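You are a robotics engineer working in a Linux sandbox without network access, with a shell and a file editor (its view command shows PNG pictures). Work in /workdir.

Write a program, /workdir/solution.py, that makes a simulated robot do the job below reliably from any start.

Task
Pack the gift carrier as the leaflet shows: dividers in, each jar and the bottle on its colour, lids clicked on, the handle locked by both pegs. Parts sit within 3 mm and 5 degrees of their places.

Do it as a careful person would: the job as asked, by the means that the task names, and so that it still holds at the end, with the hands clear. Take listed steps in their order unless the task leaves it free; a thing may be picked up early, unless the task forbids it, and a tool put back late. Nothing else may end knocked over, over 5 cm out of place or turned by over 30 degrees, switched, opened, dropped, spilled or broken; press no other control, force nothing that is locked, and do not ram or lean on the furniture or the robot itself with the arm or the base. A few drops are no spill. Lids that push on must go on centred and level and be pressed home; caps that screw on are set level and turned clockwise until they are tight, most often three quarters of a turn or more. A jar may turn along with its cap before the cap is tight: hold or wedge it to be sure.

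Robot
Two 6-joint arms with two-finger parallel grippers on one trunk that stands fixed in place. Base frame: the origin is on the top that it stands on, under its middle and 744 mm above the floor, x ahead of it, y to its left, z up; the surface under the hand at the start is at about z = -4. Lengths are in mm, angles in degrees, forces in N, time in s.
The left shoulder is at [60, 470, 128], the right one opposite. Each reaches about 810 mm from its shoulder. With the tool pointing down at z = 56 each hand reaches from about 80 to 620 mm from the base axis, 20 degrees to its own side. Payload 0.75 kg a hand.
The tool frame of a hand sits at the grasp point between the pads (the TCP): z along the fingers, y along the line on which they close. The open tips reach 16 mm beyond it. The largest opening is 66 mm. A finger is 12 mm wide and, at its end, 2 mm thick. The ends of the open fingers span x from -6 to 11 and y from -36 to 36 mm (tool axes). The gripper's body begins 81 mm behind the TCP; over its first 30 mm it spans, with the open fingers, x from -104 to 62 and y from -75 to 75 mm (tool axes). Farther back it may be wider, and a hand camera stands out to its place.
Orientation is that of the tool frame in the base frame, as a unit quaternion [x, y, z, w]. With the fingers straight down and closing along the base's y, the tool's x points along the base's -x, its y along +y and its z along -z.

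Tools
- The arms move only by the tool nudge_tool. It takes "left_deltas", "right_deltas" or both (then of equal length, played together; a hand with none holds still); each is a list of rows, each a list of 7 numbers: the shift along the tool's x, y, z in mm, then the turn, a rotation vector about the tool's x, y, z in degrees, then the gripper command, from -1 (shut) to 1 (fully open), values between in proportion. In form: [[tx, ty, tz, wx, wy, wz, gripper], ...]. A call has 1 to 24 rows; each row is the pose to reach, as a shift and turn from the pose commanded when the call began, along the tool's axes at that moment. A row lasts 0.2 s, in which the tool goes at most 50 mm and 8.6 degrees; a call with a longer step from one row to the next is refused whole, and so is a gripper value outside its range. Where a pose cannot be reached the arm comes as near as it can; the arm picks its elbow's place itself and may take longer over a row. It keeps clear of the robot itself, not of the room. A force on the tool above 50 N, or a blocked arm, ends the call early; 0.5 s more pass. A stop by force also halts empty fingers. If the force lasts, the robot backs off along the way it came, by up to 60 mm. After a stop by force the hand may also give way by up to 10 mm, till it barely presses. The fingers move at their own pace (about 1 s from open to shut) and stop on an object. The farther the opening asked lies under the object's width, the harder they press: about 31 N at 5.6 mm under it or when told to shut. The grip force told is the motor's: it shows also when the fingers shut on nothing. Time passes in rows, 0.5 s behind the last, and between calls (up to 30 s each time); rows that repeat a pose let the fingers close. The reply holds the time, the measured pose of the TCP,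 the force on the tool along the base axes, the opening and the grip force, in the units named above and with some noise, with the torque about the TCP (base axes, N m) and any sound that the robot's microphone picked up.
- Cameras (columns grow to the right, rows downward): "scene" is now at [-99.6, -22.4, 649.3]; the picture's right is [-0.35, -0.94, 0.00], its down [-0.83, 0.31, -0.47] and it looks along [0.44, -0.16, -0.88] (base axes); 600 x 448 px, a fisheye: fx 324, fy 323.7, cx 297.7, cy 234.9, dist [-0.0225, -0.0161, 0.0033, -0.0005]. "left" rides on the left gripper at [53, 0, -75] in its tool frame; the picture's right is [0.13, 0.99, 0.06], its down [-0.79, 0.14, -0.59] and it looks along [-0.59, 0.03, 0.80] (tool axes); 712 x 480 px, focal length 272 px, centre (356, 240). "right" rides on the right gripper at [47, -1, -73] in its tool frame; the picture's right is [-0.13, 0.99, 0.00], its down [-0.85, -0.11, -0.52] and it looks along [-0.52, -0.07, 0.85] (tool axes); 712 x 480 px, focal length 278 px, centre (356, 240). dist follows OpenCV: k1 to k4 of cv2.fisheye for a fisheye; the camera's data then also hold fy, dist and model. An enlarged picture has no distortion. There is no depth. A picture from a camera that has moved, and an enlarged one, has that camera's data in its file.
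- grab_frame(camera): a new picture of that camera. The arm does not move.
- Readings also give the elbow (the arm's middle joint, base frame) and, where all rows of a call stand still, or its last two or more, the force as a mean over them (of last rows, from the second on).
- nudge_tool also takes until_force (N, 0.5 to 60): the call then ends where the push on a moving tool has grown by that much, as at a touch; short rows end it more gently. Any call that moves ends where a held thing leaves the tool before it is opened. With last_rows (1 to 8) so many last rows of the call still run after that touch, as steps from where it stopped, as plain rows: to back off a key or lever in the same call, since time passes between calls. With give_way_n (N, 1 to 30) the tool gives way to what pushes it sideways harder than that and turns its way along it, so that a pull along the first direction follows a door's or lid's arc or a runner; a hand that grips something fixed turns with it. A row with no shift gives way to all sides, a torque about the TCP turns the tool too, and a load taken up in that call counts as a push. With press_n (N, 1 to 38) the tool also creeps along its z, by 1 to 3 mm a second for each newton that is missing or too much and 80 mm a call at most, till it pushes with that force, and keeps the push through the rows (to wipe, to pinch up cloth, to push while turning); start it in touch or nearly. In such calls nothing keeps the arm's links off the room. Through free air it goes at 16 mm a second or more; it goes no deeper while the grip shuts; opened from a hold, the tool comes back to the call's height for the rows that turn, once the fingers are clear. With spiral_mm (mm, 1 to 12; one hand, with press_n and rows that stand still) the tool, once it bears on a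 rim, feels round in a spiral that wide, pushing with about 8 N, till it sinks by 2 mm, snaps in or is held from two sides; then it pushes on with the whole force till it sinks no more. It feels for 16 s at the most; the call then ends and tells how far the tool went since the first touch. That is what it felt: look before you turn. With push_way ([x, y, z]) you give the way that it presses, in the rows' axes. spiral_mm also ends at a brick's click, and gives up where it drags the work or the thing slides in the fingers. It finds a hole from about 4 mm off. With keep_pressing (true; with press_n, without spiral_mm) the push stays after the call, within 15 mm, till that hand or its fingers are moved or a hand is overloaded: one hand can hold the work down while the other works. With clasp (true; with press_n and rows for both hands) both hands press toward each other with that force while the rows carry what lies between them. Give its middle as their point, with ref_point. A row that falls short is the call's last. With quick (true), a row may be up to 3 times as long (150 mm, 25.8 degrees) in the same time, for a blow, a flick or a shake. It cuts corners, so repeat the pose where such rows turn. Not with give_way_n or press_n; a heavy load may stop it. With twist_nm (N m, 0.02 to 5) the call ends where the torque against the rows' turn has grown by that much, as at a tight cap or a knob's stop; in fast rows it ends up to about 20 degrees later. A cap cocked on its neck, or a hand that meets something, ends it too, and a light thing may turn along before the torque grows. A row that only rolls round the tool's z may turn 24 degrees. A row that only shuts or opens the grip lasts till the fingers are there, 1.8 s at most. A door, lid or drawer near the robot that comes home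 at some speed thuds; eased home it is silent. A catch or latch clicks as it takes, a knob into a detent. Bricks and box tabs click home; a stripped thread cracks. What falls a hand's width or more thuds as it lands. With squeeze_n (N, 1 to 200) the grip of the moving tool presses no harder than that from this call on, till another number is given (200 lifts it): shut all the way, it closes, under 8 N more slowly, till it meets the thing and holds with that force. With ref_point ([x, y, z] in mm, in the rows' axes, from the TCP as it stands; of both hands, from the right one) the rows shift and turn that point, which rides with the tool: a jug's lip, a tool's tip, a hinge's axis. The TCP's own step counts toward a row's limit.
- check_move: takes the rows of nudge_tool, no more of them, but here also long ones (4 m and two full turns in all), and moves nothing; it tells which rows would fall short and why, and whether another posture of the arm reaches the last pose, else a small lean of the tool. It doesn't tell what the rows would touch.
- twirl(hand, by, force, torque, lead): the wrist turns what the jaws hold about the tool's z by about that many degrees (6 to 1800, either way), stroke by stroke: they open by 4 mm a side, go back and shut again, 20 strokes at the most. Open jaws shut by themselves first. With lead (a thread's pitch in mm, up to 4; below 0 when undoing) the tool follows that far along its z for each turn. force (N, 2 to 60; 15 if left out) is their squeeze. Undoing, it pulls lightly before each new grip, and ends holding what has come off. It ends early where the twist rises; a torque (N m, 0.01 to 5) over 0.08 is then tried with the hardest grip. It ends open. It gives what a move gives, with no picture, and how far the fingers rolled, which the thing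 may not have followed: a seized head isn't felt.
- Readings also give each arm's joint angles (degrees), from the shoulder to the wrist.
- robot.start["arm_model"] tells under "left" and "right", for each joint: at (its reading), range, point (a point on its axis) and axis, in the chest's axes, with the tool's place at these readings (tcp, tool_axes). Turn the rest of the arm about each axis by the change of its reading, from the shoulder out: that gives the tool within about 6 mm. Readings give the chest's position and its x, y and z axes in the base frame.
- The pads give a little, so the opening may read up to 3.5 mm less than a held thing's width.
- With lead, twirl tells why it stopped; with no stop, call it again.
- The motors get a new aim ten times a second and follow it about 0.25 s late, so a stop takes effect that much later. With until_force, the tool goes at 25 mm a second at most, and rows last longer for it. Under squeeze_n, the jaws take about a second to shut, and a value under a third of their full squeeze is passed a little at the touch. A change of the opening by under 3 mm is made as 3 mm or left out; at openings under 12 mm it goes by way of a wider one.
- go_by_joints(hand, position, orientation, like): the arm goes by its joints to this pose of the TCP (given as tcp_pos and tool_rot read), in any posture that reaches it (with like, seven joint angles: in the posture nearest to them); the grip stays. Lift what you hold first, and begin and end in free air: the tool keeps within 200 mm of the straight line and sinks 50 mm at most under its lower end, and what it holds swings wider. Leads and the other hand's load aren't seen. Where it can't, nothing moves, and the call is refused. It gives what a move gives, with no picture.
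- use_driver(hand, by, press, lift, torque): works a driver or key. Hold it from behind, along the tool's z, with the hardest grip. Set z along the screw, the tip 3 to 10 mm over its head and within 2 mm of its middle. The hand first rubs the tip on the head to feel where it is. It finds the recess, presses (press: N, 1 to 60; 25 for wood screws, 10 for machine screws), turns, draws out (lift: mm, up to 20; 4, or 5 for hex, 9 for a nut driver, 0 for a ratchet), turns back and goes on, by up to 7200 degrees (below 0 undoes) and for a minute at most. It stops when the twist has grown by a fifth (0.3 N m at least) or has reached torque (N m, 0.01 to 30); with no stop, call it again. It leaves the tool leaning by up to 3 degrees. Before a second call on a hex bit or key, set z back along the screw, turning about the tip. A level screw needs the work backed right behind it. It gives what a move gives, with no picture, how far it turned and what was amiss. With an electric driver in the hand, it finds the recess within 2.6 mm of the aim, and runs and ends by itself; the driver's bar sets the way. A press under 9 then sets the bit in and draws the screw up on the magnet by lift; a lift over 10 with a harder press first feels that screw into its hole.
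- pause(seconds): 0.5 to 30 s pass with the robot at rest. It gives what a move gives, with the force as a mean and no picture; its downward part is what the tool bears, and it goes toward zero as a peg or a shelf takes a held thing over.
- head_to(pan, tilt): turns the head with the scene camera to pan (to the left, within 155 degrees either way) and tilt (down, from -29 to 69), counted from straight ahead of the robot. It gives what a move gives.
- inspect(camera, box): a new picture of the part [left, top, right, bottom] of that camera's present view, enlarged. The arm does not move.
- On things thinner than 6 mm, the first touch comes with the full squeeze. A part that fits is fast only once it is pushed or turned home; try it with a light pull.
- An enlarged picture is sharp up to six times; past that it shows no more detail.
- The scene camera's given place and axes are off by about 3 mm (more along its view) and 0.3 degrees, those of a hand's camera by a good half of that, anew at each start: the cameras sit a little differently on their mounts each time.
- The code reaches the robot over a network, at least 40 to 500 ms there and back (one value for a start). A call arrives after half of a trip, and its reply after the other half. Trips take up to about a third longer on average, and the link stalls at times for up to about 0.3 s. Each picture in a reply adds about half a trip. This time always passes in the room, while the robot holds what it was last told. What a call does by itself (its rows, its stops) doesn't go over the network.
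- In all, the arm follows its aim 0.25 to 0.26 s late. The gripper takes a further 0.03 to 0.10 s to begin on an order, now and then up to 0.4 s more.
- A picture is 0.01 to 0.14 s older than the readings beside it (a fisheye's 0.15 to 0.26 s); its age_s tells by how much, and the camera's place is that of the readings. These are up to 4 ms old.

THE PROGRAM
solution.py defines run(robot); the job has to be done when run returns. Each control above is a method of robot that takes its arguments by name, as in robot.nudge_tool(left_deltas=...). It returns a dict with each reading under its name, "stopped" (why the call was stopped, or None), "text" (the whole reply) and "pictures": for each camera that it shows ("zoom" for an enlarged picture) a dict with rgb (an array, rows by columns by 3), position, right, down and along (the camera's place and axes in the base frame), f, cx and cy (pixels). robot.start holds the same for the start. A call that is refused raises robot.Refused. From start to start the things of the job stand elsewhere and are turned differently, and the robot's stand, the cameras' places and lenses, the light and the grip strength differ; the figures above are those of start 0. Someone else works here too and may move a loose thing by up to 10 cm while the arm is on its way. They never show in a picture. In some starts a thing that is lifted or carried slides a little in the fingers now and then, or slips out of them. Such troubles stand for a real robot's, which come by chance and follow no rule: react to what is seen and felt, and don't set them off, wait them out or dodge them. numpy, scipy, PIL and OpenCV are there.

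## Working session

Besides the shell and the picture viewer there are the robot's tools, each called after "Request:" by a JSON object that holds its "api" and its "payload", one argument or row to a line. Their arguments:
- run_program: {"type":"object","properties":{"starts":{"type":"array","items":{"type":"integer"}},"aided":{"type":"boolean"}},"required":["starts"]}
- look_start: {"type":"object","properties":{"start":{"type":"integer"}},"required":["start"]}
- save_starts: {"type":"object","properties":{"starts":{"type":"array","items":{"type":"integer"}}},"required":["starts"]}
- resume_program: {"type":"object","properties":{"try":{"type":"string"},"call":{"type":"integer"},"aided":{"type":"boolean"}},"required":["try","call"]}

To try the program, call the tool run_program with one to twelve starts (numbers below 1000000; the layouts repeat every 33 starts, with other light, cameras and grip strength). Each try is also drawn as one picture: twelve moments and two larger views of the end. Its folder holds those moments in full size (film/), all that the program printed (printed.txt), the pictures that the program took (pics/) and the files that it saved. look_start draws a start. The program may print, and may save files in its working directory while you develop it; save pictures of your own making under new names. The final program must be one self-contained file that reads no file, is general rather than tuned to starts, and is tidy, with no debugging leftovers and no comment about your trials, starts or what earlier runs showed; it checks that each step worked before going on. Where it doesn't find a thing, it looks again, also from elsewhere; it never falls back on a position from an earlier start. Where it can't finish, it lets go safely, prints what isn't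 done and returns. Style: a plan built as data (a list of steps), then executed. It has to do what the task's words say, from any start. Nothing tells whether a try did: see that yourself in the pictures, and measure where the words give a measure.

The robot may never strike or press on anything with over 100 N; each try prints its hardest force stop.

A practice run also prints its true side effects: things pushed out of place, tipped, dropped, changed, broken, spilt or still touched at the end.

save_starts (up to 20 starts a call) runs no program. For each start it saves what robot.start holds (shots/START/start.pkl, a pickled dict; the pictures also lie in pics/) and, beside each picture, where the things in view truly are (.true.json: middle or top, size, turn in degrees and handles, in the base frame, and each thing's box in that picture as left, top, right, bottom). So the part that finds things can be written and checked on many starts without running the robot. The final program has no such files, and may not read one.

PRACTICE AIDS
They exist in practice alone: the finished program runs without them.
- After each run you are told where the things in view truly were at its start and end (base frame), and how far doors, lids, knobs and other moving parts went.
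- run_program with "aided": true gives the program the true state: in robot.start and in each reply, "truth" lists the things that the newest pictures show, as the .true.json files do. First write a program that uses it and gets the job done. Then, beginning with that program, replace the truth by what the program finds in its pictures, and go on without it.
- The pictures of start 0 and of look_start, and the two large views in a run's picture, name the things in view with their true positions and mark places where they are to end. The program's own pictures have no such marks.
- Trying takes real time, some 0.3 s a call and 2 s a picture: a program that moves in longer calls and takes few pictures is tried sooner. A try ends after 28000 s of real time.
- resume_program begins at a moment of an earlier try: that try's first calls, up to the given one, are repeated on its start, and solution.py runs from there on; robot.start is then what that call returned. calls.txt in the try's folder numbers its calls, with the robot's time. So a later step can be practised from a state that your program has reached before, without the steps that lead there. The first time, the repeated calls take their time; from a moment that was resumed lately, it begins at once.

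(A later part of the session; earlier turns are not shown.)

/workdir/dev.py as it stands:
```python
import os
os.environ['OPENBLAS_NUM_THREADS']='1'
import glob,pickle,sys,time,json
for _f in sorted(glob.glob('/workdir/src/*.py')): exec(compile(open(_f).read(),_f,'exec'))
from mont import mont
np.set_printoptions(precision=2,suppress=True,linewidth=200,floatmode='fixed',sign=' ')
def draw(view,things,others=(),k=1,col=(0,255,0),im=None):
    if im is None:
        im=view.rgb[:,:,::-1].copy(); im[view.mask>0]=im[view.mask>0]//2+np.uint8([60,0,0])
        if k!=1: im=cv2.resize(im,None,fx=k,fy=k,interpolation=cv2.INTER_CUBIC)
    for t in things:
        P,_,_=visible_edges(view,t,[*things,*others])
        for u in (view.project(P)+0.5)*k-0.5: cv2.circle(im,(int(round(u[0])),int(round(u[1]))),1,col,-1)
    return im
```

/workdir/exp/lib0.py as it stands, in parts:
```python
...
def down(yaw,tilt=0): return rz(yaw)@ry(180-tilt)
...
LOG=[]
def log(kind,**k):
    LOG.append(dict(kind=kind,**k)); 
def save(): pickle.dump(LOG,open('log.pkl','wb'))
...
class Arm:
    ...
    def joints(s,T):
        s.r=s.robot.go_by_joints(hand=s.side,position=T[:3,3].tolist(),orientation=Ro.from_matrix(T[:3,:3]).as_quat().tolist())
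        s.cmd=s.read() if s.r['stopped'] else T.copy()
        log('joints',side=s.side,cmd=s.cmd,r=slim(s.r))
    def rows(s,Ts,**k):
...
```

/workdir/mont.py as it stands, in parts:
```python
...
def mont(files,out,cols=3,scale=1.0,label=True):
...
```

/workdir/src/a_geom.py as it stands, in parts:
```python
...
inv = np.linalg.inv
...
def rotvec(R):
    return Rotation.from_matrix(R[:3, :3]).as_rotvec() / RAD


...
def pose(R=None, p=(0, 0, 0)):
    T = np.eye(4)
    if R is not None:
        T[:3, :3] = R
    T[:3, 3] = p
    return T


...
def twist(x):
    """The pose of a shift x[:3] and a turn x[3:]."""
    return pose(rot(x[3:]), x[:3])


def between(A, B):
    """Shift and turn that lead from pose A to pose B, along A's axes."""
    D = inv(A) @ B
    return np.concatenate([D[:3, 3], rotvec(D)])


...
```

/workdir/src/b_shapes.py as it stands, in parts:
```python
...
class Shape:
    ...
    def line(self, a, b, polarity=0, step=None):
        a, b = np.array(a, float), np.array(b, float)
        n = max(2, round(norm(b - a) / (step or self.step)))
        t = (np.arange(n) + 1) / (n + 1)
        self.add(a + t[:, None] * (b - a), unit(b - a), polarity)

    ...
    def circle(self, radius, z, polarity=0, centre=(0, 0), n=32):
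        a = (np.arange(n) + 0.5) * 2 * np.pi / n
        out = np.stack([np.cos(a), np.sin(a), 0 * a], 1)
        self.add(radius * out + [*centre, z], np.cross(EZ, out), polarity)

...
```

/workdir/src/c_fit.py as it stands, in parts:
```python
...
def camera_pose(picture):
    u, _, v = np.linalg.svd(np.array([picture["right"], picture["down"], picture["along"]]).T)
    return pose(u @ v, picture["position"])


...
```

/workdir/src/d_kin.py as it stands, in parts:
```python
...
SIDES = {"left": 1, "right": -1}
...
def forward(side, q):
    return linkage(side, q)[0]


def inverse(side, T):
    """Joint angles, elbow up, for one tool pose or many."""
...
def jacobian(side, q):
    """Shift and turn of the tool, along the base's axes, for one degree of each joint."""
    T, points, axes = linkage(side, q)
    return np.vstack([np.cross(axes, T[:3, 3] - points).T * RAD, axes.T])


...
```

```bash
cd /workdir && cat exp/e4.py && cat exp/e2.py && cat stats.py && python3 - <<'E'
import pickle
L=pickle.load(open('runs/006_start4/log.pkl','rb'))
for t in L[0]['r']['truth']: print(t)
print([k for k in L[0]['r']])
E
```

```text
class Sv(Arm):
    def __init__(s,*a):
        super().__init__(*a);s.learn=np.zeros((2,6))
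    def q(s): return inverse(s.side,s.read())
    def band(s,q):
        g=gravity(s.side,q)
        mid=-g*[0,.21,.09,.8,.6,0];half=np.array([.15,.12*g[1],.11*g[2],.25,.25,.2])
        return np.array([mid-half,mid+half])
    def go(s,T,v=4,push=None,hold=0):
        q0=s.q();q1=inverse(s.side,T);lag0=inverse(s.side,s.cmd)-q0
        d=q1-q0;up=(d>0).astype(int);mv=abs(d)>0.04;J=np.arange(6)
        lag=(s.band(q1)+s.learn)[up,J]
        lag=np.where(mv,lag,lag0)
        n=int(max(1,np.ceil(norm(T[:3,3]-s.read()[:3,3])/v)))
        s.rows([forward(s.side,q0+d*i/n+lag) for i in range(1,n+1)]+[forward(s.side,q1+lag)]*hold)
        q=s.q();new=inverse(s.side,s.cmd)-q-s.band(q)[up,J]
        s.learn[up,J]=np.where(mv,new,s.learn[up,J])
        M=s.read();out('  e',M[:3,3]-T[:3,3],rv(M@inv(T)),'want',d,'miss',q-q1,'lag',inverse(s.side,s.cmd)-q)
        return M[:3,3]-T[:3,3]
np.set_printoptions(precision=2,suppress=True,linewidth=250,floatmode='fixed',sign=' ')
def out(*a): print(*a,file=open('log.txt','a'))
def run(robot):
    A={s:Sv(robot,s) for s in('left','right')}
    park={'left':pose(down(0),[330,440,280]),'right':pose(down(0),[330,-500,280])}
    for s in A: A[s].line(park[s])
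    rng=np.random.default_rng(2)
    a=A['right']
    for i in range(8):
        T=pose(down(rng.uniform(0,120),rng.uniform(0,20)),[rng.uniform(180,270),rng.uniform(-60,40),130])
        a.line(shift(z=25)@T);a.learn*=0;out('target',i,a.q().round(),gravity('right',a.q()))
        a.go(shift(z=15)@T);a.go(shift(z=8)@T);a.go(shift(z=3)@T)
        for k in range(5):
            e=a.go(T)
            if norm(e[:2])<0.35 and abs(e[2])<1: break
        out(' down');a.go(shift(z=-4)@T,2)
    a.grip=-1
    T=pose(down(70),[120,-70,60]);a.line(shift(z=80)@T);a.line(T);a.go(shift(z=-35)@T)
    out('touch')
    for z in range(40,62,3):
        a.go(shift(z=-z)@T);a.learn*=0;out(z,a.read()[:3,3],a.r['right_force'],a.r['right_moment'])
    qc=inverse('right',a.cmd)
    def show(t): out(t,a.read()[:3,3],rv(a.read()@inv(T)),a.r['right_force'],a.r['right_moment'],inverse('right',a.cmd)-a.q())
    Jf=jacobian('right',a.q())[:3].T/RAD/1000;kp=np.array([43,265,227,10,37,10])*RAD
    out('Jf',Jf.T)
    for F in(5,10,20):
        a.line(forward('right',qc+Jf@[0,0,-F]/kp),v=5,hold=3);show(F)
    qc=inverse('right',a.cmd)
    for j,d in enumerate([1,.5,.5,3,2,3]):
        for sg in(1,-1,0):
            a.line(forward('right',qc+np.eye(6)[j]*d*sg),v=5,hold=3);show('j%d %+.1f'%(j,d*sg))
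    a.line(shift(z=-35)@T,v=10);show('up')
    a.line(shift(z=-70)@T,v=5,until_force=8);show('until');out(a.r['text'].split('chest position')[1][100:]);out(a.r['stopped'])
    a.cmd=a.read();a.line(a.cmd,hold=2);show('stay')
    a.line(a.cmd,hold=15,press_n=20);show('press');out(a.r['text'].split('right_elbow')[1]);out(a.r['stopped'])
    a.cmd=a.read();a.line(a.cmd,hold=2);show('stay')
    a.line(shift(z=60)@a.cmd,v=10);show('up')
def run(robot):
    A={s:Arm(robot,s) for s in('left','right')}
    park={'left':pose(down(0),[330,440,280]),'right':pose(down(0),[330,-500,280])}
    for s in A: A[s].joints(park[s])
    robot.head_to(pan=0,tilt=64)
    S=pic(robot,'scene',tag='fish')
    for x0,x1 in[(-130,200),(180,640)]:
        for y0,y1 in[(-560,-170),(-190,190),(170,560)]:
            u=np.array([proj(S,[x,y,0]) for x in(x0,x1) for y in(y0,y1)])
            pic(robot,'scene',[*u.min(0),*u.max(0)],tag='tile')
    save()
import json,glob,pickle
import sys
for s in map(int,sys.argv[1:]):
    T={}
    for c in ['scene','left','right']:
        for t in json.load(open(f'shots/{s}/pics/000_{c}.true.json'))['things']:
            T[(t['name'],tuple(t['centre']))]=t
    d=pickle.load(open(f'shots/{s}/start.pkl','rb'))
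    print('==',s,d['left_tcp_pos'],d['right_tcp_pos'],d['head pan, tilt'],d['pictures']['scene']['position'],d['pictures']['scene']['f'],d['pictures']['left']['f'],d['chest position'])
    for n in ['gift carrier','long divider','short divider','carrying handle','locking peg','jar lid','clove jar','fish sauce bottle']:
        print('  ',n,[([int(x) for x in t['centre']],[int(x) for x in t['size']],int(t['yaw']),t['tilt']) if n!='jar lid' else ([int(x) for x in t['centre']],t['tilt']) for k,t in T.items() if k[0]==n])
{'name': 'gift carrier', 'centre': [291.0, 27.0, 18.0], 'size': [238.0, 130.0, 44.0], 'yaw': -92.0, 'tilt': 0, 'foot_top_z': [-4.0, 40.0]}
{'name': 'long divider', 'centre': [236.0, 257.0, 17.0], 'size': [181.0, 8.0, 34.0], 'yaw': 108.0, 'tilt': 0, 'foot_top_z': [0.0, 34.0]}
{'name': 'short divider', 'centre': [198.0, 245.0, 17.0], 'size': [121.0, 8.0, 34.0], 'yaw': 108.0, 'tilt': 0, 'foot_top_z': [0.0, 34.0]}
{'name': 'short divider', 'centre': [160.0, 232.0, 17.0], 'size': [121.0, 8.0, 34.0], 'yaw': 108.0, 'tilt': 0, 'foot_top_z': [0.0, 34.0]}
{'name': 'star anise jar', 'centre': [387.0, -262.0, 27.0], 'size': [44.0, 44.0, 62.0], 'yaw': 162.0, 'tilt': 0, 'foot_top_z': [-4.0, 58.0]}
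{'name': 'cinnamon jar', 'centre': [363.0, -155.0, 27.0], 'size': [44.0, 44.0, 62.0], 'yaw': -86.0, 'tilt': 0, 'foot_top_z': [-4.0, 58.0]}
{'name': 'clove jar', 'centre': [444.0, -361.0, 27.0], 'size': [44.0, 44.0, 62.0], 'yaw': -59.0, 'tilt': 0, 'foot_top_z': [-4.0, 58.0]}
{'name': 'cardamom jar', 'centre': [449.0, -186.0, 27.0], 'size': [44.0, 44.0, 62.0], 'yaw': 42.0, 'tilt': 0, 'foot_top_z': [-4.0, 58.0]}
{'name': 'coriander jar', 'centre': [271.0, -283.0, 27.0], 'size': [44.0, 44.0, 62.0], 'yaw': -94.0, 'tilt': 0, 'foot_top_z': [-4.0, 58.0]}
{'name': 'fish sauce bottle', 'centre': [212.0, -359.0, 43.0], 'size': [44.0, 44.0, 94.0], 'yaw': -12.0, 'tilt': 0, 'foot_top_z': [-4.0, 90.0]}
{'name': 'carrying handle', 'centre': [396.0, 200.0, 59.0], 'size': [224.0, 24.0, 126.0], 'yaw': -83.0, 'tilt': 0, 'foot_top_z': [-4.0, 122.0]}
{'name': 'locking peg', 'centre': [443.0, -76.0, 4.0], 'size': [38.0, 16.0, 16.0], 'yaw': 61.0, 'tilt': 0, 'foot_top_z': [-4.0, 12.0]}
{'name': 'locking peg', 'centre': [192.0, -188.0, 4.0], 'size': [38.0, 16.0, 16.0], 'yaw': 102.0, 'tilt': 0, 'foot_top_z': [-4.0, 12.0]}
{'name': 'jar lid', 'centre': [112.0, -66.0, 3.0], 'size': [45.0, 45.0, 15.0], 'yaw': -55.0, 'tilt': 0, 'foot_top_z': [-4.0, 11.0]}
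{'name': 'jar lid', 'centre': [472.0, 386.0, 3.0], 'size': [45.0, 45.0, 15.0], 'yaw': -91.0, 'tilt': 0, 'foot_top_z': [-4.0, 11.0]}
{'name': 'jar lid', 'centre': [83.0, -296.0, 3.0], 'size': [45.0, 45.0, 15.0], 'yaw': 173.0, 'tilt': 0, 'foot_top_z': [-4.0, 11.0]}
['stopped', 'text', 't', 'left_tcp_pos', 'left_tool_rot', 'left_force', 'left_moment', 'left_finger_gap', 'left_grip_force', 'left_joint angles', 'left_elbow', 'right_tcp_pos', 'right_tool_rot', 'right_force', 'right_moment', 'right_finger_gap', 'right_grip_force', 'right_joint angles', 'right_elbow', 'chest position', 'chest axes', 'head pan, tilt', 'truth']
```

View /workdir/start0/pics/000_scene.png

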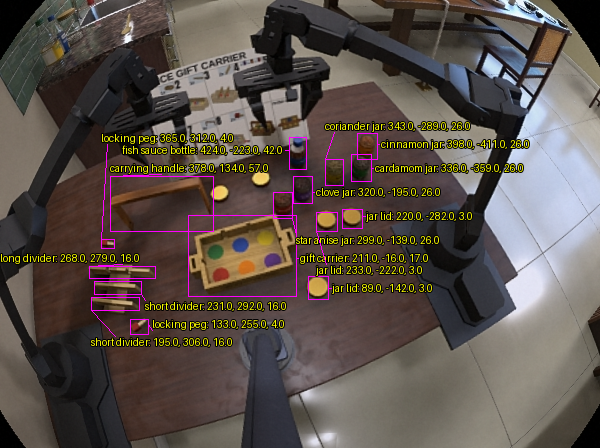

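```bash
cd /workdir && cat > t11.py <<'E'
from dev import *
s=int(sys.argv[1])
L=pickle.load(open(f'runs/006_start{s}/log.pkl','rb'))
T=[e['p'] for e in L if e.get('tag')=='tile']
print([(round(p['f']),p['rgb'].shape) for p in T])
mont([T[i]['rgb'][:,:,::-1] for i in(5,4,3,2,1,0)],'tmp/m.png',3,0.85)
E
python3 t11.py 2; cat mont.py
```

```text
[(763, (600, 600, 3)), (896, (600, 600, 3)), (753, (600, 600, 3)), (886, (600, 600, 3)), (1045, (600, 600, 3)), (874, (600, 600, 3))]
import sys,cv2,numpy as np
def mont(files,out,cols=3,scale=1.0,label=True):
    ims=[]
    for f in files:
        im=cv2.imread(f) if isinstance(f,str) else f
        if scale!=1: im=cv2.resize(im,None,fx=scale,fy=scale,interpolation=cv2.INTER_AREA if scale<1 else cv2.INTER_CUBIC)
        if label and isinstance(f,str): cv2.putText(im,f[-40:],(3,12),0,0.4,(0,255,255),1)
        ims.append(im)
    h=max(i.shape[0] for i in ims);w=max(i.shape[1] for i in ims)
    rows=(len(ims)+cols-1)//cols
    M=np.zeros((rows*h,cols*w,3),np.uint8)
    for k,i in enumerate(ims):
        M[(k//cols)*h:(k//cols)*h+i.shape[0],(k%cols)*w:(k%cols)*w+i.shape[1]]=i
    cv2.imwrite(out,M)
if __name__=='__main__':
    mont(sys.argv[4:],sys.argv[1],int(sys.argv[2]),float(sys.argv[3]))
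```

View /workdir/tmp/m.png

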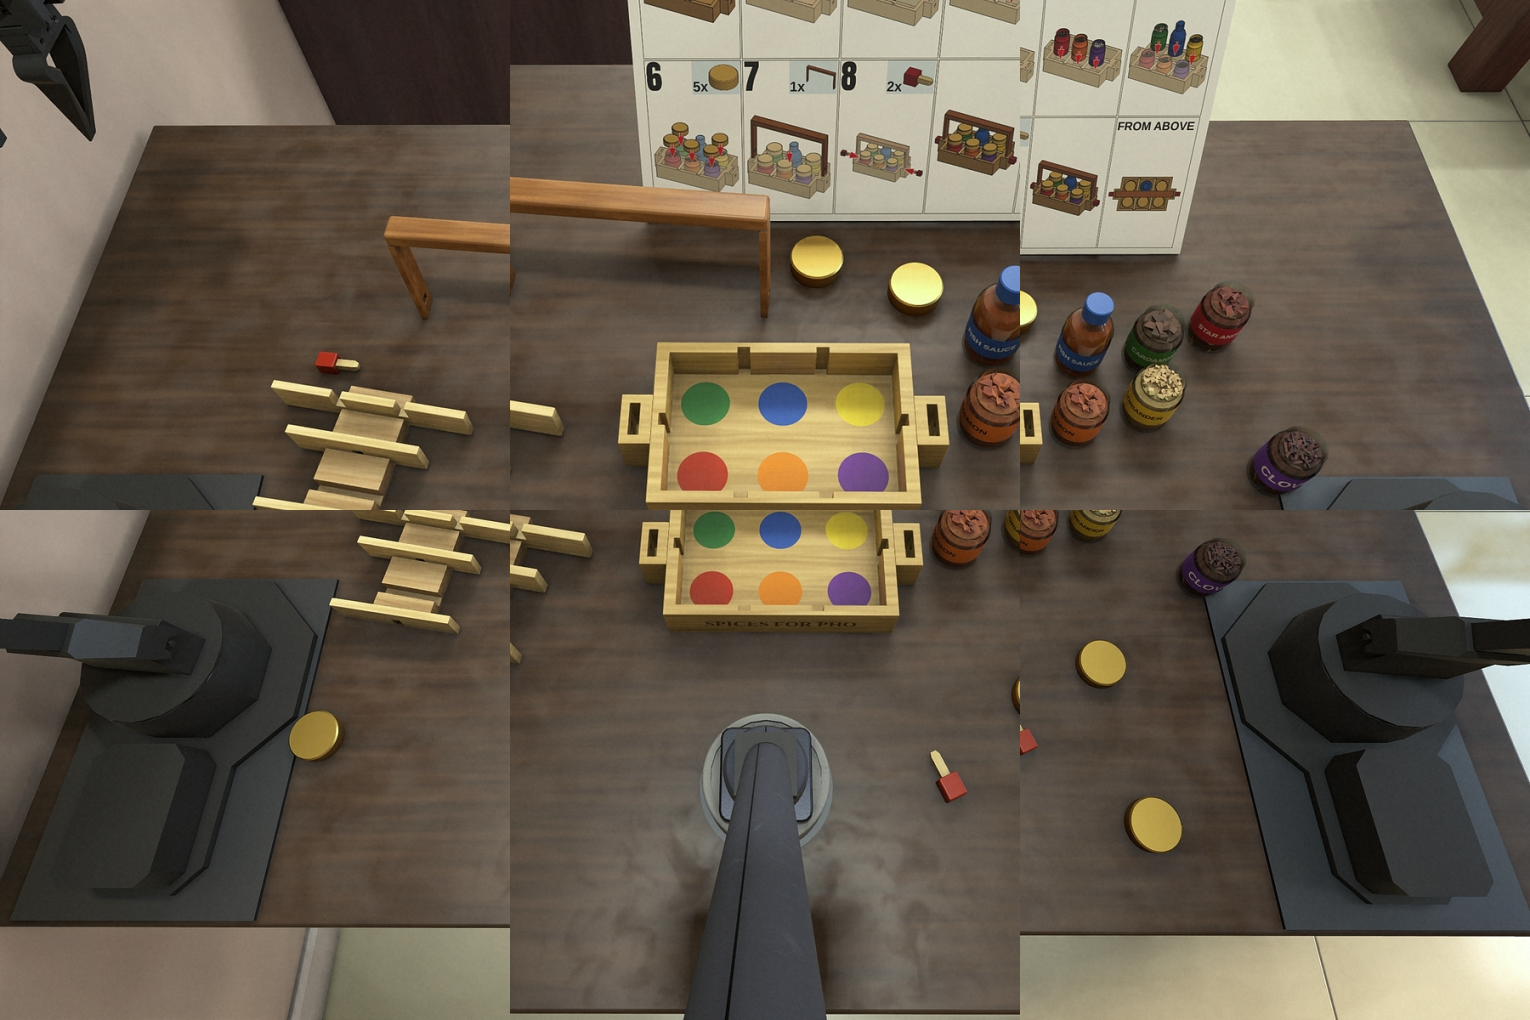

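```bash
cd /workdir && cat > t12.py <<'E'
from dev import *
L=pickle.load(open('runs/005_start7/log.pkl','rb'))
for s in SIDES:
    E=[e for e in L if e['kind']=='pic' and e['cam']==s]
    Cs=[inv(e['read'])@camera_pose(e['p']) for e in E]
    C=Cs[0]@twist(np.mean([between(Cs[0],c) for c in Cs],0))
    Q=np.array([inverse(s,camera_pose(e['p'])@inv(C)) for e in E])
    print(s,len(Q))
    for j in range(6):
        steps=np.linspace(0.02,0.2,200000)
        a=np.abs(np.exp(2j*np.pi*Q[:,j][None]/steps[:,None]).mean(1))
        print(j,'%.5f %.2f'%(steps[a.argmax()],a.max()),'at .088: %.2f'%abs(np.exp(2j*np.pi*Q[:,j]*4096/360).mean()))
E
python3 t12.py; head -50 runs/008_start7/log.txt | cut -c1-230
```

```text
left 26
0 0.02149 0.58 at .088: 0.20
1 0.02171 0.57 at .088: 0.05
2 0.04001 0.58 at .088: 0.31
3 0.02575 0.56 at .088: 0.28
4 0.11301 0.60 at .088: 0.17
5 0.09922 0.71 at .088: 0.03
right 62
0 0.11540 0.56 at .088: 0.35
1 0.13669 0.48 at .088: 0.09
2 0.16138 0.40 at .088: 0.15
3 0.16495 0.70 at .088: 0.47
4 0.07717 0.42 at .088: 0.03
5 0.11829 0.54 at .088: 0.19
target 0 [67.00 17.00 81.00 -4.00 77.00 36.00] [ 0.00  6.67  3.77  0.05  0.06 -0.00]
  e [ 2.02  0.51  8.00] [ 0.68 -0.75 -0.11] want [-0.05  0.83  0.68  0.27 -1.89 -0.14] miss [-0.02 -0.62 -0.55 -0.43  0.25  0.14] lag [-0.13  0.01  0.62  0.65 -0.54 -0.34]
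  e [-0.48  0.71  1.50] [ 0.49 -0.09  0.01] want [ 0.02  0.87  1.53  0.41 -1.48 -0.06] miss [ 0.04 -0.29  0.17  0.11 -0.36  0.03] lag [-0.17  0.30  0.45  0.54 -0.17 -0.37]
  e [ 1.12 -0.69 -0.20] [-0.30 -0.31  0.33] want [-0.04  0.49  0.51 -0.12 -0.51  0.03] miss [ 0.00  0.06 -0.04 -0.39  0.11 -0.26] lag [-0.13  0.24  0.49  0.11 -0.28 -0.11]
  e [-0.38  0.01  0.00] [-0.03  0.13 -0.26] want [-0.00  0.07  0.44  0.38 -0.63  0.29] miss [ 0.01  0.03 -0.06  0.09  0.12  0.24] lag [-0.14  0.20  0.55  0.45 -0.40 -0.04]
  e [ 1.32 -0.59 -0.10] [-0.28 -0.30 -0.03] want [-0.01 -0.03  0.06 -0.09 -0.12 -0.24] miss [-0.01  0.09 -0.12 -0.41  0.16  0.09] lag [-0.12  0.11  0.67  0.52 -0.57 -0.46]
  e [ 0.32 -0.09  7.90] [ 1.08 -0.52  0.28] want [ 0.01 -0.09  0.12  0.41 -0.16 -0.09] miss [-0.03 -1.10  0.20 -0.03 -0.31 -0.28] lag [-0.09 -1.13  0.47  0.49 -0.26 -0.18]
  e [ 0.22  0.91  2.60] [ 0.13 -0.06 -0.03] want [ 0.03  1.10 -0.20  0.03  0.31  0.28] miss [ 0.03 -0.02 -0.46 -0.01  0.35  0.04] lag [-0.12  0.22 -0.28  0.49 -0.13 -0.08]
  e [ 0.22 -0.09 -1.10] [ 0.13 -0.06 -0.03] want [-0.03  0.02  0.46  0.01 -0.35 -0.04] miss [-0.03 -0.04  0.29 -0.02 -0.39  0.04] lag [-0.09  0.27  0.18  0.51  0.14 -0.12]
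 down
  e [-0.38 -0.59  1.00] [ 0.02 -0.09 -0.04] want [ 0.03  0.22  0.23  0.00 -0.30  0.01] miss [ 0.05 -0.21  0.13 -0.09  0.03  0.11] lag [-0.15  0.43  0.05  0.60  0.10 -0.23]
target 1 [72.00  8.00 97.00 -1.00 62.00  0.00] [ 0.00  5.81  3.80  0.01  0.17 -0.00]
  e [ 1.49  0.89  8.50] [ 1.07 -0.99  0.01] want [-0.18 -0.46  1.47  0.82 -1.74 -0.43] miss [ 0.13 -0.92 -0.21 -0.72 -0.19  0.32] lag [-0.28 -0.98  0.29  0.97 -0.17 -0.52]
  e [-0.61  0.09  7.60] [ 1.04 -0.17  0.10] want [-0.13  1.28  1.12  0.72 -1.08 -0.33] miss [-0.00 -1.00  0.01  0.21 -0.05 -0.17] lag [-0.28  0.48  0.28  0.76 -0.11 -0.35]
  e [ 2.59 -0.51 -2.00] [-0.35 -0.58 -0.14] want [ 0.00  1.27  0.62 -0.21 -0.85  0.17] miss [-0.04  0.26  0.03 -0.79 -0.13  0.35] lag [-0.24  0.21  0.25  0.54  0.03 -0.15]
  e [ 1.09 -0.51  0.80] [-0.33  0.01 -0.32] want [ 0.04 -0.08  0.34  0.79 -0.41 -0.35] miss [-0.09  0.10 -0.35 -0.17  0.57  0.29] lag [-0.15 -1.11  0.61  0.93 -0.54 -0.64]
  e [-0.51  0.89  0.90] [ 0.01  0.10 -0.13] want [ 0.09 -0.10  0.35  0.17 -0.57 -0.29] miss [ 0.08  0.08 -0.29  0.05  0.23  0.20] lag [ 0.07 -1.19  0.90  0.89 -0.78 -0.84]
  e [-0.21 -0.51 -1.10] [ 0.19 -0.24  0.41] want [-0.08 -0.08  0.29 -0.05 -0.23 -0.20] miss [ 0.04 -0.17  0.50 -0.09 -0.59 -0.36] lag [-0.32 -1.01  0.40  0.64 -0.19 -0.49]
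  e [ 0.69  0.99  1.30] [ 0.25 -0.01 -0.23] want [-0.04  0.17 -0.50  0.09  0.59  0.36] miss [-0.06 -0.00 -0.22  0.03 -0.02  0.17] lag [-0.26  0.21 -0.53  0.86  0.16 -0.32]
  e [-0.21  0.39  0.20] [-0.08  0.03 -0.14] want [ 0.06  0.00  0.22 -0.03  0.02 -0.17] miss [ 0.06  0.09 -0.18 -0.05  0.18  0.23] lag [ 0.01  0.12  0.57  0.91 -0.02 -0.72]
 down
  e [-0.61 -1.01 -0.20] [-0.42  0.03  0.26] want [-0.06  0.15  0.66  0.05 -0.90 -0.23] miss [ 0.05  0.03 -0.07 -0.05  0.45 -0.19] lag [-0.37  0.18  0.65  0.91 -0.64 -0.52]
target 2 [72.00 13.00 88.00 -9.00 69.00 41.00] [ 0.00  6.32  3.81  0.11  0.12 -0.00]
  e [ 0.70  1.49  8.10] [ 0.80 -0.75 -0.30] want [-0.25  0.72  0.82  0.42 -1.57  0.23] miss [ 0.21 -0.58 -0.57 -0.58  0.26  0.61] lag [-0.36  0.01  0.65  0.75 -0.58 -0.41]
  e [ 0.30 -0.31  1.10] [ 0.24 -0.07 -0.34] want [-0.21  0.89  1.50  0.50 -1.48 -0.40] miss [-0.03 -0.20  0.11 -0.06 -0.10  0.35] lag [-0.33  0.21  0.54  0.81 -0.47 -0.55]
  e [-0.20 -0.11 -0.60] [ 0.35  0.32 -0.20] want [ 0.03  0.44  0.53 -0.00 -0.76 -0.20] miss [-0.15 -0.13  0.30  0.41 -0.40 -0.00] lag [-0.18  0.34  0.24  0.40 -0.07 -0.55]
  e [ 1.00 -0.31  0.20] [-0.39 -0.64  0.29] want [ 0.15  0.28  0.08 -0.45 -0.12  0.10] miss [ 0.17  0.08 -0.11 -0.75  0.20  0.05] lag [-0.02  0.25  0.35  0.42 -0.27 -0.45]
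  e [-1.20 -0.11  8.70] [ 1.10 -0.30  0.09] want [-0.17 -0.08  0.11  0.75 -0.20 -0.05] miss [ 0.12 -1.19  0.15  0.05 -0.09  0.03] lag [-0.45 -0.92  0.20  0.76 -0.18 -0.58]
  e [ 2.40 -0.61  2.30] [ 0.31 -0.06  0.03] want [-0.12  1.19 -0.15 -0.05  0.09 -0.03] miss [-0.36 -0.27 -0.02  0.12 -0.08 -0.42] lag [-0.09  0.53 -0.72  0.31  0.26 -0.16]
  e [ 2.70 -0.41  0.00] [-0.06 -0.05  0.11] want [ 0.36  0.27  0.02 -0.12  0.08  0.42] miss [-0.34  0.10 -0.15  0.02  0.02 -0.47] lag [ 0.32  0.42 -0.58  0.29  0.24  0.02]
  e [-1.20  0.39 -0.10] [-0.30  0.01 -0.06] want [ 0.34 -0.10  0.15 -0.02 -0.02  0.47] miss [ 0.22  0.18 -0.27 -0.11  0.42  0.24] lag [ 0.11 -1.13  0.47  0.40 -0.18 -0.23]
 down
  e [-1.90  0.19  1.30] [-0.11  0.18 -0.03] want [-0.22  0.02  0.77  0.06 -1.11 -0.12] miss [ 0.19 -0.05 -0.22  0.14  0.46  0.11] lag [-0.29 -1.08  0.70  0.62 -0.63 -0.69]
target 3 [73.00 20.00 78.00 -6.00 70.00 23.00] [ 0.00  7.03  3.86  0.07  0.15  0.00]
  e [ 1.55  1.38  5.60] [ 0.46 -0.70  0.05] want [ 0.13  0.30  1.14  0.64 -1.78 -0.22] miss [ 0.09 -0.24 -0.58 -0.57  0.19  0.12] lag [ 0.06 -0.39  0.66  0.77 -0.54 -0.32]
  e [-1.65  0.38  2.40] [ 0.61  0.00  0.23] want [-0.09  0.49  1.56  0.53 -1.41  0.00] miss [ 0.12 -0.50  0.38  0.19 -0.48 -0.11] lag [-0.27  0.10  0.28  0.58 -0.05 -0.21]
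  e [ 2.25 -0.92  2.00] [-0.15 -0.73 -0.05] want [-0.12  0.69  0.30 -0.23 -0.39  0.19] miss [ 0.02 -0.15 -0.10 -0.81  0.21  0.22] lag [-0.29  0.25  0.38  0.51 -0.26 -0.02]
  e [ 0.95 -0.52 -0.40] [-0.08 -0.07 -0.09] want [-0.02  0.28  0.49  0.78 -0.73 -0.16] miss [-0.09  0.02  0.05 -0.10 -0.00  0.02] lag [-0.20  0.23  0.33  0.68 -0.26 -0.34]
  e [ 1.05  1.88  1.10] [ 0.41 -0.08  0.05] want [ 0.09 -0.02 -0.05  0.10  0.00 -0.02] miss [-0.08  0.10 -0.31  0.07 -0.22 -0.13] lag [ 0.14  0.14 -0.46  0.61 -0.04 -0.21]
  e [-0.55 -0.42  9.60] [ 0.63 -0.24 -0.00] want [ 0.08 -0.10  0.31 -0.07  0.22  0.13] miss [ 0.07 -0.92 -0.35 -0.05  0.60  0.03] lag [ 0.07 -1.42  0.68  0.56 -0.44 -0.05]
  e [-0.35 -0.82 -1.60] [-0.38  0.07 -0.40] want [-0.07  0.92  0.35  0.05 -0.60 -0.03] miss [ 0.07  0.16  0.01 -0.14  0.25  0.49] lag [-0.35  0.07  0.67  0.75 -0.52 -0.54]
  e [ 0.55 -0.52 -0.70] [-0.08  0.20 -0.22] want [-0.07 -0.16 -0.01  0.14 -0.25 -0.49] miss [-0.14  0.06  0.02  0.17  0.06  0.04] lag [-0.21 -1.49  0.65  0.58 -0.58 -0.38]
 down
  e [ 0.05 -0.22 -0.10] [-0.08  0.20 -0.22] want [ 0.14  0.12  0.49 -0.20 -0.74  0.03] miss [-0.07  0.06 -0.10  0.16  0.18  0.10] lag [ 0.14  0.02  0.77  0.40 -0.76 -0.48]
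target 4 [ 66.00  15.00  87.00  11.00  71.00 -53.00] [ 0.00  6.48  3.77 -0.12  0.09  0.00]
  e [ 1.25  0.47  9.80] [ 1.06 -0.91 -0.13] want [-0.10 -0.83  1.40  0.61 -1.46 -0.83] miss [ 0.06 -1.06 -0.29 -0.44 -0.04  0.29] lag [-0.21 -1.06  0.37  0.80 -0.27 -0.49]
  e [-0.55  0.57  7.80] [ 1.08 -0.27  0.19] want [-0.06  1.36  1.22  0.54 -1.17 -0.55] miss [-0.01 -0.93 -0.05  0.26 -0.08 -0.28] lag [-0.20  0.35  0.41  0.54 -0.18 -0.21]
  e [ 1.85 -1.13 -1.10] [-0.22 -0.51 -0.32] want [ 0.01  1.16  0.69 -0.19 -0.78  0.09] miss [-0.01 -0.05  0.23 -0.63 -0.27  0.43] lag [-0.19  0.40  0.18  0.48  0.10 -0.23]
  e [ 1.25 -0.63 -0.40] [-0.29 -0.19 -0.34] want [ 0.01  0.20  0.15  0.68 -0.24 -0.54] miss [-0.03  0.07 -0.08 -0.38  0.11  0.44] lag [-0.16  0.32  0.26  0.91 -0.01 -0.65]
  e [-0.95  0.77 -0.20] [ 0.11  0.34  0.21] want [ 0.03 -0.07  0.08  0.38 -0.11 -0.44] miss [-0.02  0.13 -0.11  0.41  0.08 -0.33] lag [-0.14 -1.22  0.37  0.51 -0.10 -0.32]
```

```bash
cd /workdir && cat > exp/e5.py <<'E'
def run(robot):
    A={s:Arm(robot,s) for s in('left','right')}
    park={'left':pose(down(0),[330,440,280]),'right':pose(down(0),[330,-500,280])}
    for s in A: A[s].joints(park[s])
    a=A['right']
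    T=pose(down(50,10),[230,-20,150]);a.joints(T)
    q=inverse('right',T)
    seq=[0]*6+[.05]*60+[0]*6+[-.05]*70+[0]*4+[.2]*20+[-.2]*20
    for d in seq:
        q=q+d*np.array([1,1,-1,1,1,1])
        a.rows([forward('right',q)]);LOG[-1]['qc']=q.copy()
    for d in [.05]*50:
        q=q+d*np.array([1,1,-1,1,1,1])
        a.rows([forward('right',q)]*4);LOG[-1]['qc']=q.copy()
    save()
E
cat src/a_geom.py src/d_kin.py exp/lib0.py exp/e5.py > solution.py
```

```text
(no output)
```

Request:
{"api": "run_program", "payload": {
  "starts": [7]
}}

```text
start 7: the program ran to its end; ended at 253 s after 239 calls; force stops 0; side effects: none; picture: runs/009_start7/film.png
truly, at the start (base frame, mm): gift carrier middle [261.0, -2.0, 11.0], turned -93.0 degrees; long divider middle [233.0, 274.0, 10.0], turned 54.0 degrees; short divider middle [203.0, 296.0, 10.0], turned 54.0 degrees; short divider middle [173.0, 317.0, 10.0], turned 54.0 degrees; star anise jar middle [345.0, -402.0, 19.0], turned 146.0 degrees; cinnamon jar middle [314.0, -230.0, 19.0], turned -133.0 degrees; clove jar middle [279.0, -320.0, 19.0], turned -20.0 degrees; cardamom jar middle [469.0, -202.0, 19.0], turned -11.0 degrees; coriander jar middle [367.0, -202.0, 19.0], turned -170.0 degrees; fish sauce bottle middle [445.0, -329.0, 34.0], turned -74.0 degrees; carrying handle middle [397.0, 128.0, 49.0], turned -88.0 degrees; locking peg middle [154.0, -222.0, -2.0], turned -78.0 degrees; locking peg middle [453.0, -136.0, -2.0], turned -80.0 degrees; jar lid middle [258.0, 476.0, -2.0], turned -107.0 degrees; jar lid middle [224.0, -219.0, -2.0], turned 162.0 degrees; jar lid middle [114.0, -278.0, -2.0], turned -58.0 degrees
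truly, at the end (base frame, mm): gift carrier middle [261.0, -2.0, 11.0], turned -93.0 degrees; long divider middle [233.0, 274.0, 10.0], turned 54.0 degrees; short divider middle [203.0, 296.0, 10.0], turned 54.0 degrees; short divider middle [173.0, 317.0, 10.0], turned 54.0 degrees; star anise jar middle [345.0, -402.0, 19.0], turned 146.0 degrees; cinnamon jar middle [314.0, -230.0, 19.0], turned -133.0 degrees; clove jar middle [279.0, -320.0, 19.0], turned -20.0 degrees; cardamom jar middle [469.0, -202.0, 19.0], turned -11.0 degrees; coriander jar middle [367.0, -202.0, 19.0], turned -170.0 degrees; fish sauce bottle middle [445.0, -329.0, 34.0], turned -74.0 degrees; carrying handle middle [397.0, 128.0, 49.0], turned -88.0 degrees; locking peg middle [154.0, -222.0, -2.0], turned -78.0 degrees; locking peg middle [453.0, -136.0, -2.0], turned -80.0 degrees; jar lid middle [258.0, 476.0, -2.0], turned -107.0 degrees; jar lid middle [224.0, -219.0, -2.0], turned 162.0 degrees; jar lid middle [114.0, -278.0, -2.0], turned -58.0 degrees
```

```bash
cd /workdir && cat > plot.py <<'E'
import numpy as np,cv2
def plot(series,out='tmp/m.png',W=1400,H=150,grid=None):
    ims=[]
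    for name,ys in series:
        ys=np.atleast_2d(ys);im=np.full((H,W,3),255,np.uint8);lo,hi=np.nanmin(ys),np.nanmax(ys);m=(hi-lo)*.08+1e-6;lo-=m;hi+=m
        g=grid or 10**np.floor(np.log10(hi-lo))
        for v in np.arange(np.ceil(lo/g)*g,hi,g):
            y=int((hi-v)/(hi-lo)*H);cv2.line(im,(0,y),(W,y),(220,220,220));cv2.putText(im,'%.2f'%v,(0,y+3),0,.3,(0,0,0))
        for y,c in zip(ys,[(200,0,0),(0,0,220),(0,150,0),(0,150,200)]):
            P=np.stack([np.linspace(30,W-5,len(y)),(hi-y)/(hi-lo)*H],1).astype(np.int32);cv2.polylines(im,[P],False,c)
            for p in P: cv2.circle(im,tuple(map(int,p)),2,c,-1)
        cv2.putText(im,name,(40,12),0,.45,(0,0,0));cv2.line(im,(0,H-1),(W,H-1),(0,0,0));ims.append(im)
    cv2.imwrite(out,np.vstack(ims))
E
cat > t12.py <<'E'
from dev import *
from plot import plot
L=pickle.load(open('runs/009_start7/log.pkl','rb'))
E=[e for e in L if 'qc' in e]
def est(r,s='right'):
    T=pose(Rotation.from_quat(r[s+'_tool_rot']).as_matrix(),r[s+'_tcp_pos'])
    q=np.array(r[s+'_joint angles'])[[0,1,3,4,5,6]]
    J=jacobian(s,q);F=forward(s,q)
    A=np.vstack([J[:3]/.03,J[3:]/.035,np.eye(6)/.03]);b=np.concatenate([(T[:3,3]-F[:3,3])/.03,rotvec(T@inv(F))/.035,np.zeros(6)])
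    return q+np.linalg.lstsq(A,b,rcond=None)[0],q,inverse(s,T)
Q=np.array([est(e['r']) for e in E]);C=np.array([e['qc'] for e in E])
print((Q[:,1]-Q[:,2]).mean(0),(Q[:,1]-Q[:,2]).std(0))
plot([('lag%d'%j,[C[:,j]-Q[:,0,j]]) for j in range(6)],grid=.2)
E
python3 t12.py
```

```text
[-0.00  0.09 -0.11  0.02  0.06 -0.07] [ 0.04  0.04  0.06  0.06  0.06  0.07]
```

View /workdir/tmp/m.png

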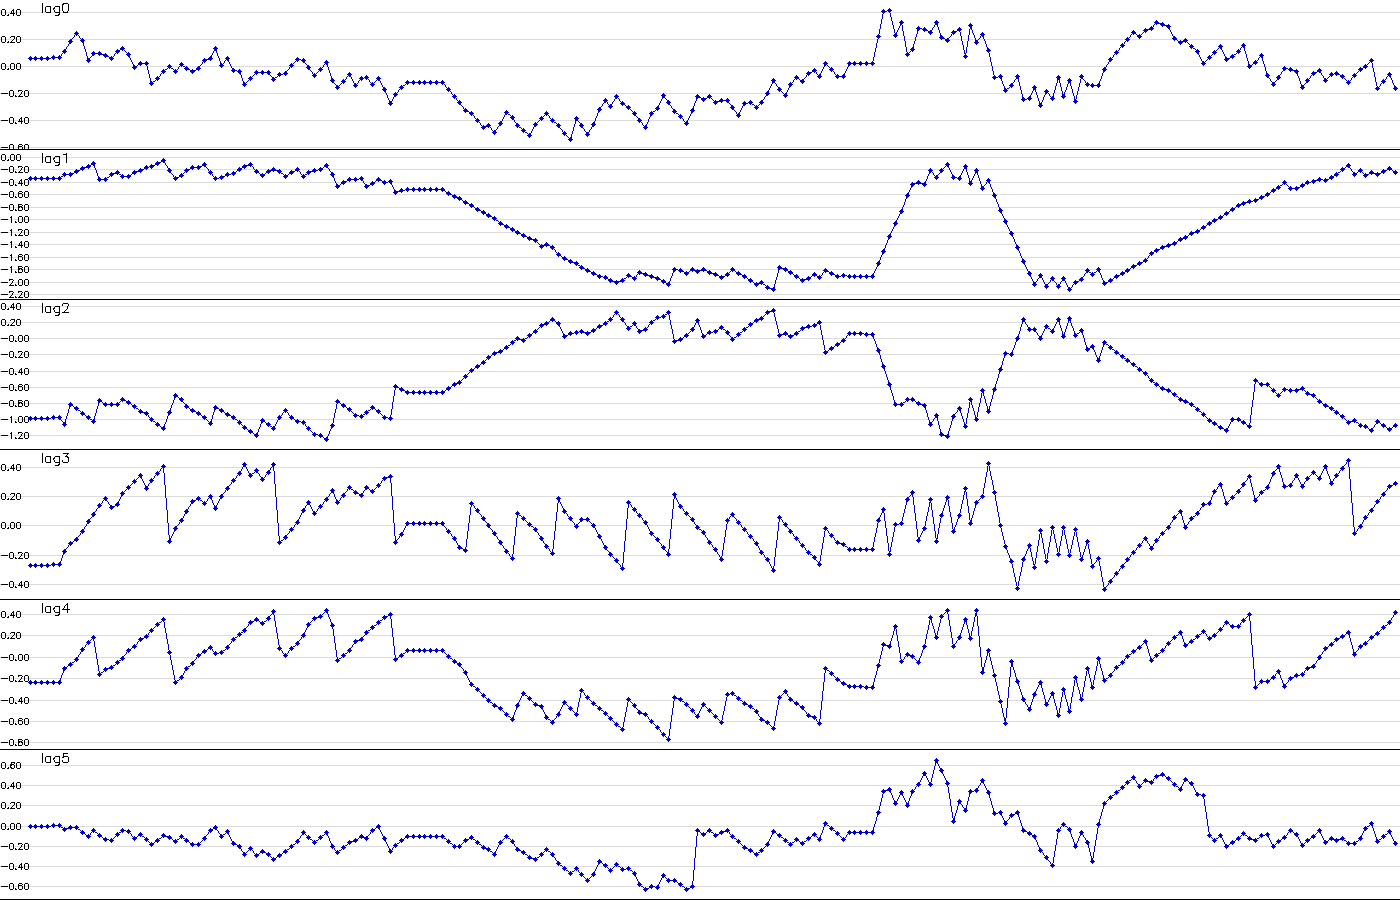

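```bash
cd /workdir && cat >> t12.py <<'E'
q=Q[:,0]
for i in list(range(18,48))+list(range(104,124)):
    J=jacobian('right',q[i]);lag=C[i]-q[i]
    print(i,q[i]-q[i-1],lag,J@(lag-([0,-.35,-.75,-.1,-.2,-.1] if i<70 else [-.25,-1.8,0,.2,-.35,-.05])))
E
python3 t12.py
```

```text
[-0.00  0.09 -0.11  0.02  0.06 -0.07] [ 0.04  0.04  0.06  0.06  0.06  0.07]
18 [ 0.15 -0.01 -0.00  0.01  0.01  0.12] [-0.00 -0.24 -0.84  0.30  0.10 -0.12] [-1.42 -0.18 -0.61 -0.18  0.47 -0.07]
19 [ 0.02  0.02  0.00  0.01 -0.01  0.01] [ 0.02 -0.21 -0.90  0.34  0.16 -0.08] [-1.75 -0.03 -0.58 -0.19  0.52 -0.09]
20 [ 0.05  0.01 -0.02  0.14  0.02  0.10] [ 0.03 -0.17 -0.93  0.25  0.19 -0.13] [-1.47 -0.08 -0.74 -0.27  0.45 -0.02]
21 [ 0.20  0.02  0.02 -0.01 -0.01  0.10] [-0.13 -0.14 -1.00  0.31  0.25 -0.18] [-0.40 -0.34 -0.61 -0.27  0.50 -0.14]
22 [ 0.01  0.01  0.01  0.00 -0.00  0.00] [-0.09 -0.10 -1.06  0.36  0.30 -0.14] [-0.83 -0.10 -0.68 -0.29  0.56 -0.16]
23 [ 0.00  0.00  0.00  0.00  0.00  0.00] [-0.04 -0.05 -1.11  0.41  0.35 -0.09] [-1.37  0.14 -0.85 -0.31  0.62 -0.17]
24 [ 0.01  0.21 -0.24  0.56  0.36  0.07] [-0.00 -0.20 -0.92 -0.10  0.05 -0.11] [ 0.00 -0.10 -0.41 -0.22  0.06 -0.00]
25 [ 0.08  0.18 -0.26 -0.04  0.33  0.09] [-0.03 -0.34 -0.70 -0.02 -0.24 -0.15] [-0.03 -0.07 -0.38 -0.00  0.08  0.00]
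26 [ 0.00  0.00  0.00  0.00  0.00  0.00] [ 0.02 -0.29 -0.75  0.03 -0.19 -0.10] [-0.56  0.17 -0.54 -0.03  0.15 -0.01]
27 [ 0.08 -0.02  0.03 -0.01 -0.03  0.09] [-0.01 -0.22 -0.83  0.10 -0.10 -0.14] [-0.49  0.22 -0.71 -0.08  0.22 -0.01]
28 [ 0.07 -0.01  0.01 -0.02  0.01  0.09] [-0.03 -0.16 -0.89  0.16 -0.06 -0.18] [-0.52  0.35 -0.87 -0.10  0.29 -0.00]
29 [ 0.03  0.05 -0.01  0.03 -0.03  0.06] [-0.02 -0.16 -0.93  0.19  0.02 -0.19] [-0.76  0.30 -0.75 -0.14  0.33  0.01]
30 [-0.01  0.01 -0.00  0.09  0.02 -0.01] [ 0.05 -0.12 -0.98  0.15  0.05 -0.12] [-1.09  0.54 -0.81 -0.17  0.31  0.01]
31 [ 0.03  0.18  0.02  0.00  0.01 -0.03] [ 0.06 -0.24 -1.05  0.20  0.09 -0.05] [-1.33  0.77  0.62  0.00  0.31 -0.06]
32 [-0.02  0.15 -0.25  0.13  0.11  0.02] [ 0.13 -0.34 -0.85  0.12  0.04 -0.02] [-1.87  0.21  0.35 -0.07  0.26  0.00]
33 [ 0.17  0.03 -0.00 -0.03  0.04  0.13] [ 0.01 -0.32 -0.89  0.20  0.04 -0.10] [-1.11  0.13  0.39 -0.03  0.32 -0.05]
34 [ 0.00  0.00  0.00  0.00  0.00  0.00] [ 0.06 -0.27 -0.94  0.25  0.09 -0.05] [-1.64  0.37  0.23 -0.06  0.39 -0.06]
35 [ 0.14  0.03 -0.01 -0.01 -0.02  0.17] [-0.02 -0.25 -0.98  0.31  0.16 -0.17] [-1.18  0.11  0.26 -0.10  0.45 -0.04]
36 [ 0.06 -0.01  0.01  0.00  0.01  0.08] [-0.03 -0.20 -1.04  0.36  0.21 -0.20] [-1.22  0.24  0.09 -0.13  0.50 -0.03]
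37 [ 0.15  0.00  0.02 -0.01  0.01  0.12] [-0.13 -0.15 -1.11  0.42  0.25 -0.28] [-0.55  0.16  0.02 -0.15  0.56 -0.07]
38 [ 0.00  0.02 -0.00  0.12 -0.02 -0.01] [-0.09 -0.12 -1.15  0.34  0.32 -0.22] [-0.69  0.20  0.05 -0.21  0.51 -0.07]
39 [ 0.01  0.16 -0.00  0.01  0.02  0.12] [-0.04 -0.23 -1.20  0.38  0.35 -0.29] [-1.13  0.43  1.19 -0.09  0.50  0.04]
40 [ 0.05  0.11 -0.24  0.12  0.09  0.01] [-0.04 -0.28 -1.01  0.32  0.32 -0.25] [-1.16 -0.33  0.63 -0.20  0.47  0.01]
41 [ 0.05 -0.00  0.00  0.00  0.00  0.08] [-0.04 -0.23 -1.06  0.37  0.37 -0.28] [-1.31 -0.20  0.46 -0.23  0.53  0.03]
42 [ 0.10  0.01 -0.00 -0.00 -0.01  0.10] [-0.09 -0.19 -1.11  0.42  0.42 -0.33] [-1.04 -0.27  0.39 -0.26  0.59  0.02]
43 [ 0.01  0.07 -0.19  0.58  0.39  0.01] [-0.06 -0.22 -0.97 -0.11  0.08 -0.29] [ 0.52 -0.15  0.03 -0.20  0.03  0.12]
44 [ 0.04  0.14 -0.13  0.02  0.12  0.01] [-0.05 -0.31 -0.89 -0.08  0.02 -0.25] [ 0.27 -0.22  0.38 -0.11  0.04  0.10]
45 [-0.00 -0.02  0.03 -0.00 -0.01 -0.00] [ 0.01 -0.24 -0.97 -0.03  0.08 -0.20] [-0.27  0.11  0.20 -0.14  0.11  0.09]
46 [ 0.00  0.00  0.00  0.00  0.00  0.00] [ 0.06 -0.19 -1.02  0.02  0.13 -0.15] [-0.81  0.34  0.04 -0.17  0.17  0.08]
47 [ 0.06  0.17 -0.04 -0.03 -0.03 -0.04] [ 0.05 -0.31 -1.03  0.10  0.20 -0.07] [-1.05  0.17  1.07 -0.09  0.24 -0.04]
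104 [ 0.00 -0.01 -0.00 -0.00  0.01 -0.00] [-0.35 -1.93  0.19  0.11 -0.45 -0.47] [ 0.92 -0.82  0.14 -0.01 -0.13  0.34]
105 [ 0.00 -0.14  0.15 -0.01  0.01  0.06] [-0.40 -1.84  0.09  0.07 -0.52 -0.58] [ 1.64 -0.37 -0.09  0.03 -0.20  0.41]
106 [ 0.00 -0.02  0.03 -0.00 -0.03  0.00] [-0.45 -1.87  0.11  0.02 -0.53 -0.63] [ 2.19 -0.58  0.08  0.04 -0.26  0.42]
107 [-0.16 -0.01 -0.04  0.02  0.02 -0.08] [-0.34 -1.91  0.20 -0.05 -0.60 -0.60] [ 1.52 -0.51 -0.06  0.04 -0.33  0.51]
108 [-0.08 -0.02 -0.01 -0.01  0.01 -0.03] [-0.31 -1.94  0.26 -0.09 -0.66 -0.61] [ 1.36 -0.55 -0.08  0.05 -0.38  0.57]
109 [-0.15 -0.01  0.04  0.00  0.01 -0.18] [-0.21 -1.98  0.28 -0.15 -0.72 -0.49] [ 0.80 -0.20  0.18  0.13 -0.44  0.55]
110 [ 0.00  0.00  0.00  0.00  0.00  0.00] [-0.26 -2.03  0.33 -0.20 -0.77 -0.54] [ 1.34 -0.43  0.35  0.15 -0.51  0.56]
111 [ 0.02 -0.29  0.41 -0.46 -0.44 -0.05] [-0.33 -1.79 -0.03  0.21 -0.38 -0.54] [ 0.67  0.02  0.14  0.02 -0.05  0.40]
112 [-0.01 -0.03  0.03  0.03 -0.04 -0.01] [-0.37 -1.81 -0.01  0.14 -0.39 -0.58] [ 1.21 -0.21  0.20  0.00 -0.13  0.42]
113 [ 0.00  0.00  0.00  0.00  0.00  0.00] [-0.42 -1.86  0.04  0.09 -0.44 -0.63] [ 1.75 -0.45  0.37  0.03 -0.19  0.43]
114 [-0.14 -0.11 -0.03 -0.01  0.01 -0.08] [-0.32 -1.80  0.12  0.04 -0.50 -0.60] [ 1.08 -0.38 -0.55 -0.06 -0.20  0.51]
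115 [-0.15 -0.02 -0.05  0.00  0.00 -0.61] [-0.22 -1.83  0.22 -0.01 -0.55 -0.04] [ 0.33 -0.41 -0.88 -0.06 -0.19  0.07]
116 [-0.03 -0.08  0.24 -0.01 -0.16 -0.01] [-0.24 -1.80  0.03 -0.05 -0.44 -0.09] [ 0.77 -0.04 -0.11 -0.02 -0.25  0.10]
117 [-0.07 -0.00  0.00  0.01  0.00 -0.09] [-0.22 -1.84  0.07 -0.11 -0.49 -0.05] [ 0.80 -0.08  0.06  0.01 -0.32  0.09]
118 [-0.01 -0.01  0.03 -0.00  0.01 -0.00] [-0.26 -1.88  0.09 -0.16 -0.56 -0.10] [ 1.33 -0.13  0.33  0.07 -0.40  0.11]
119 [-0.06 -0.01  0.01  0.02  0.00 -0.09] [-0.25 -1.93  0.14 -0.23 -0.61 -0.06] [ 1.46 -0.17  0.50  0.11 -0.48  0.10]
120 [-0.05 -0.10  0.10 -0.32 -0.31 -0.07] [-0.25 -1.88  0.08  0.04 -0.35 -0.04] [ 0.39 -0.51  0.28 -0.05 -0.15  0.03]
121 [ 0.00 -0.14  0.14 -0.09 -0.06  0.01] [-0.30 -1.80 -0.01  0.08 -0.34 -0.11] [ 0.82 -0.27  0.05 -0.05 -0.12  0.03]
122 [ 0.00  0.01 -0.01  0.00 -0.01  0.00] [-0.36 -1.86  0.05  0.03 -0.38 -0.16] [ 1.35 -0.60  0.22 -0.03 -0.18  0.03]
123 [-0.13 -0.00 -0.02 -0.00 -0.00  0.01] [-0.27 -1.91  0.12 -0.02 -0.43 -0.22] [ 0.79 -0.55  0.30 -0.02 -0.24  0.19]
```

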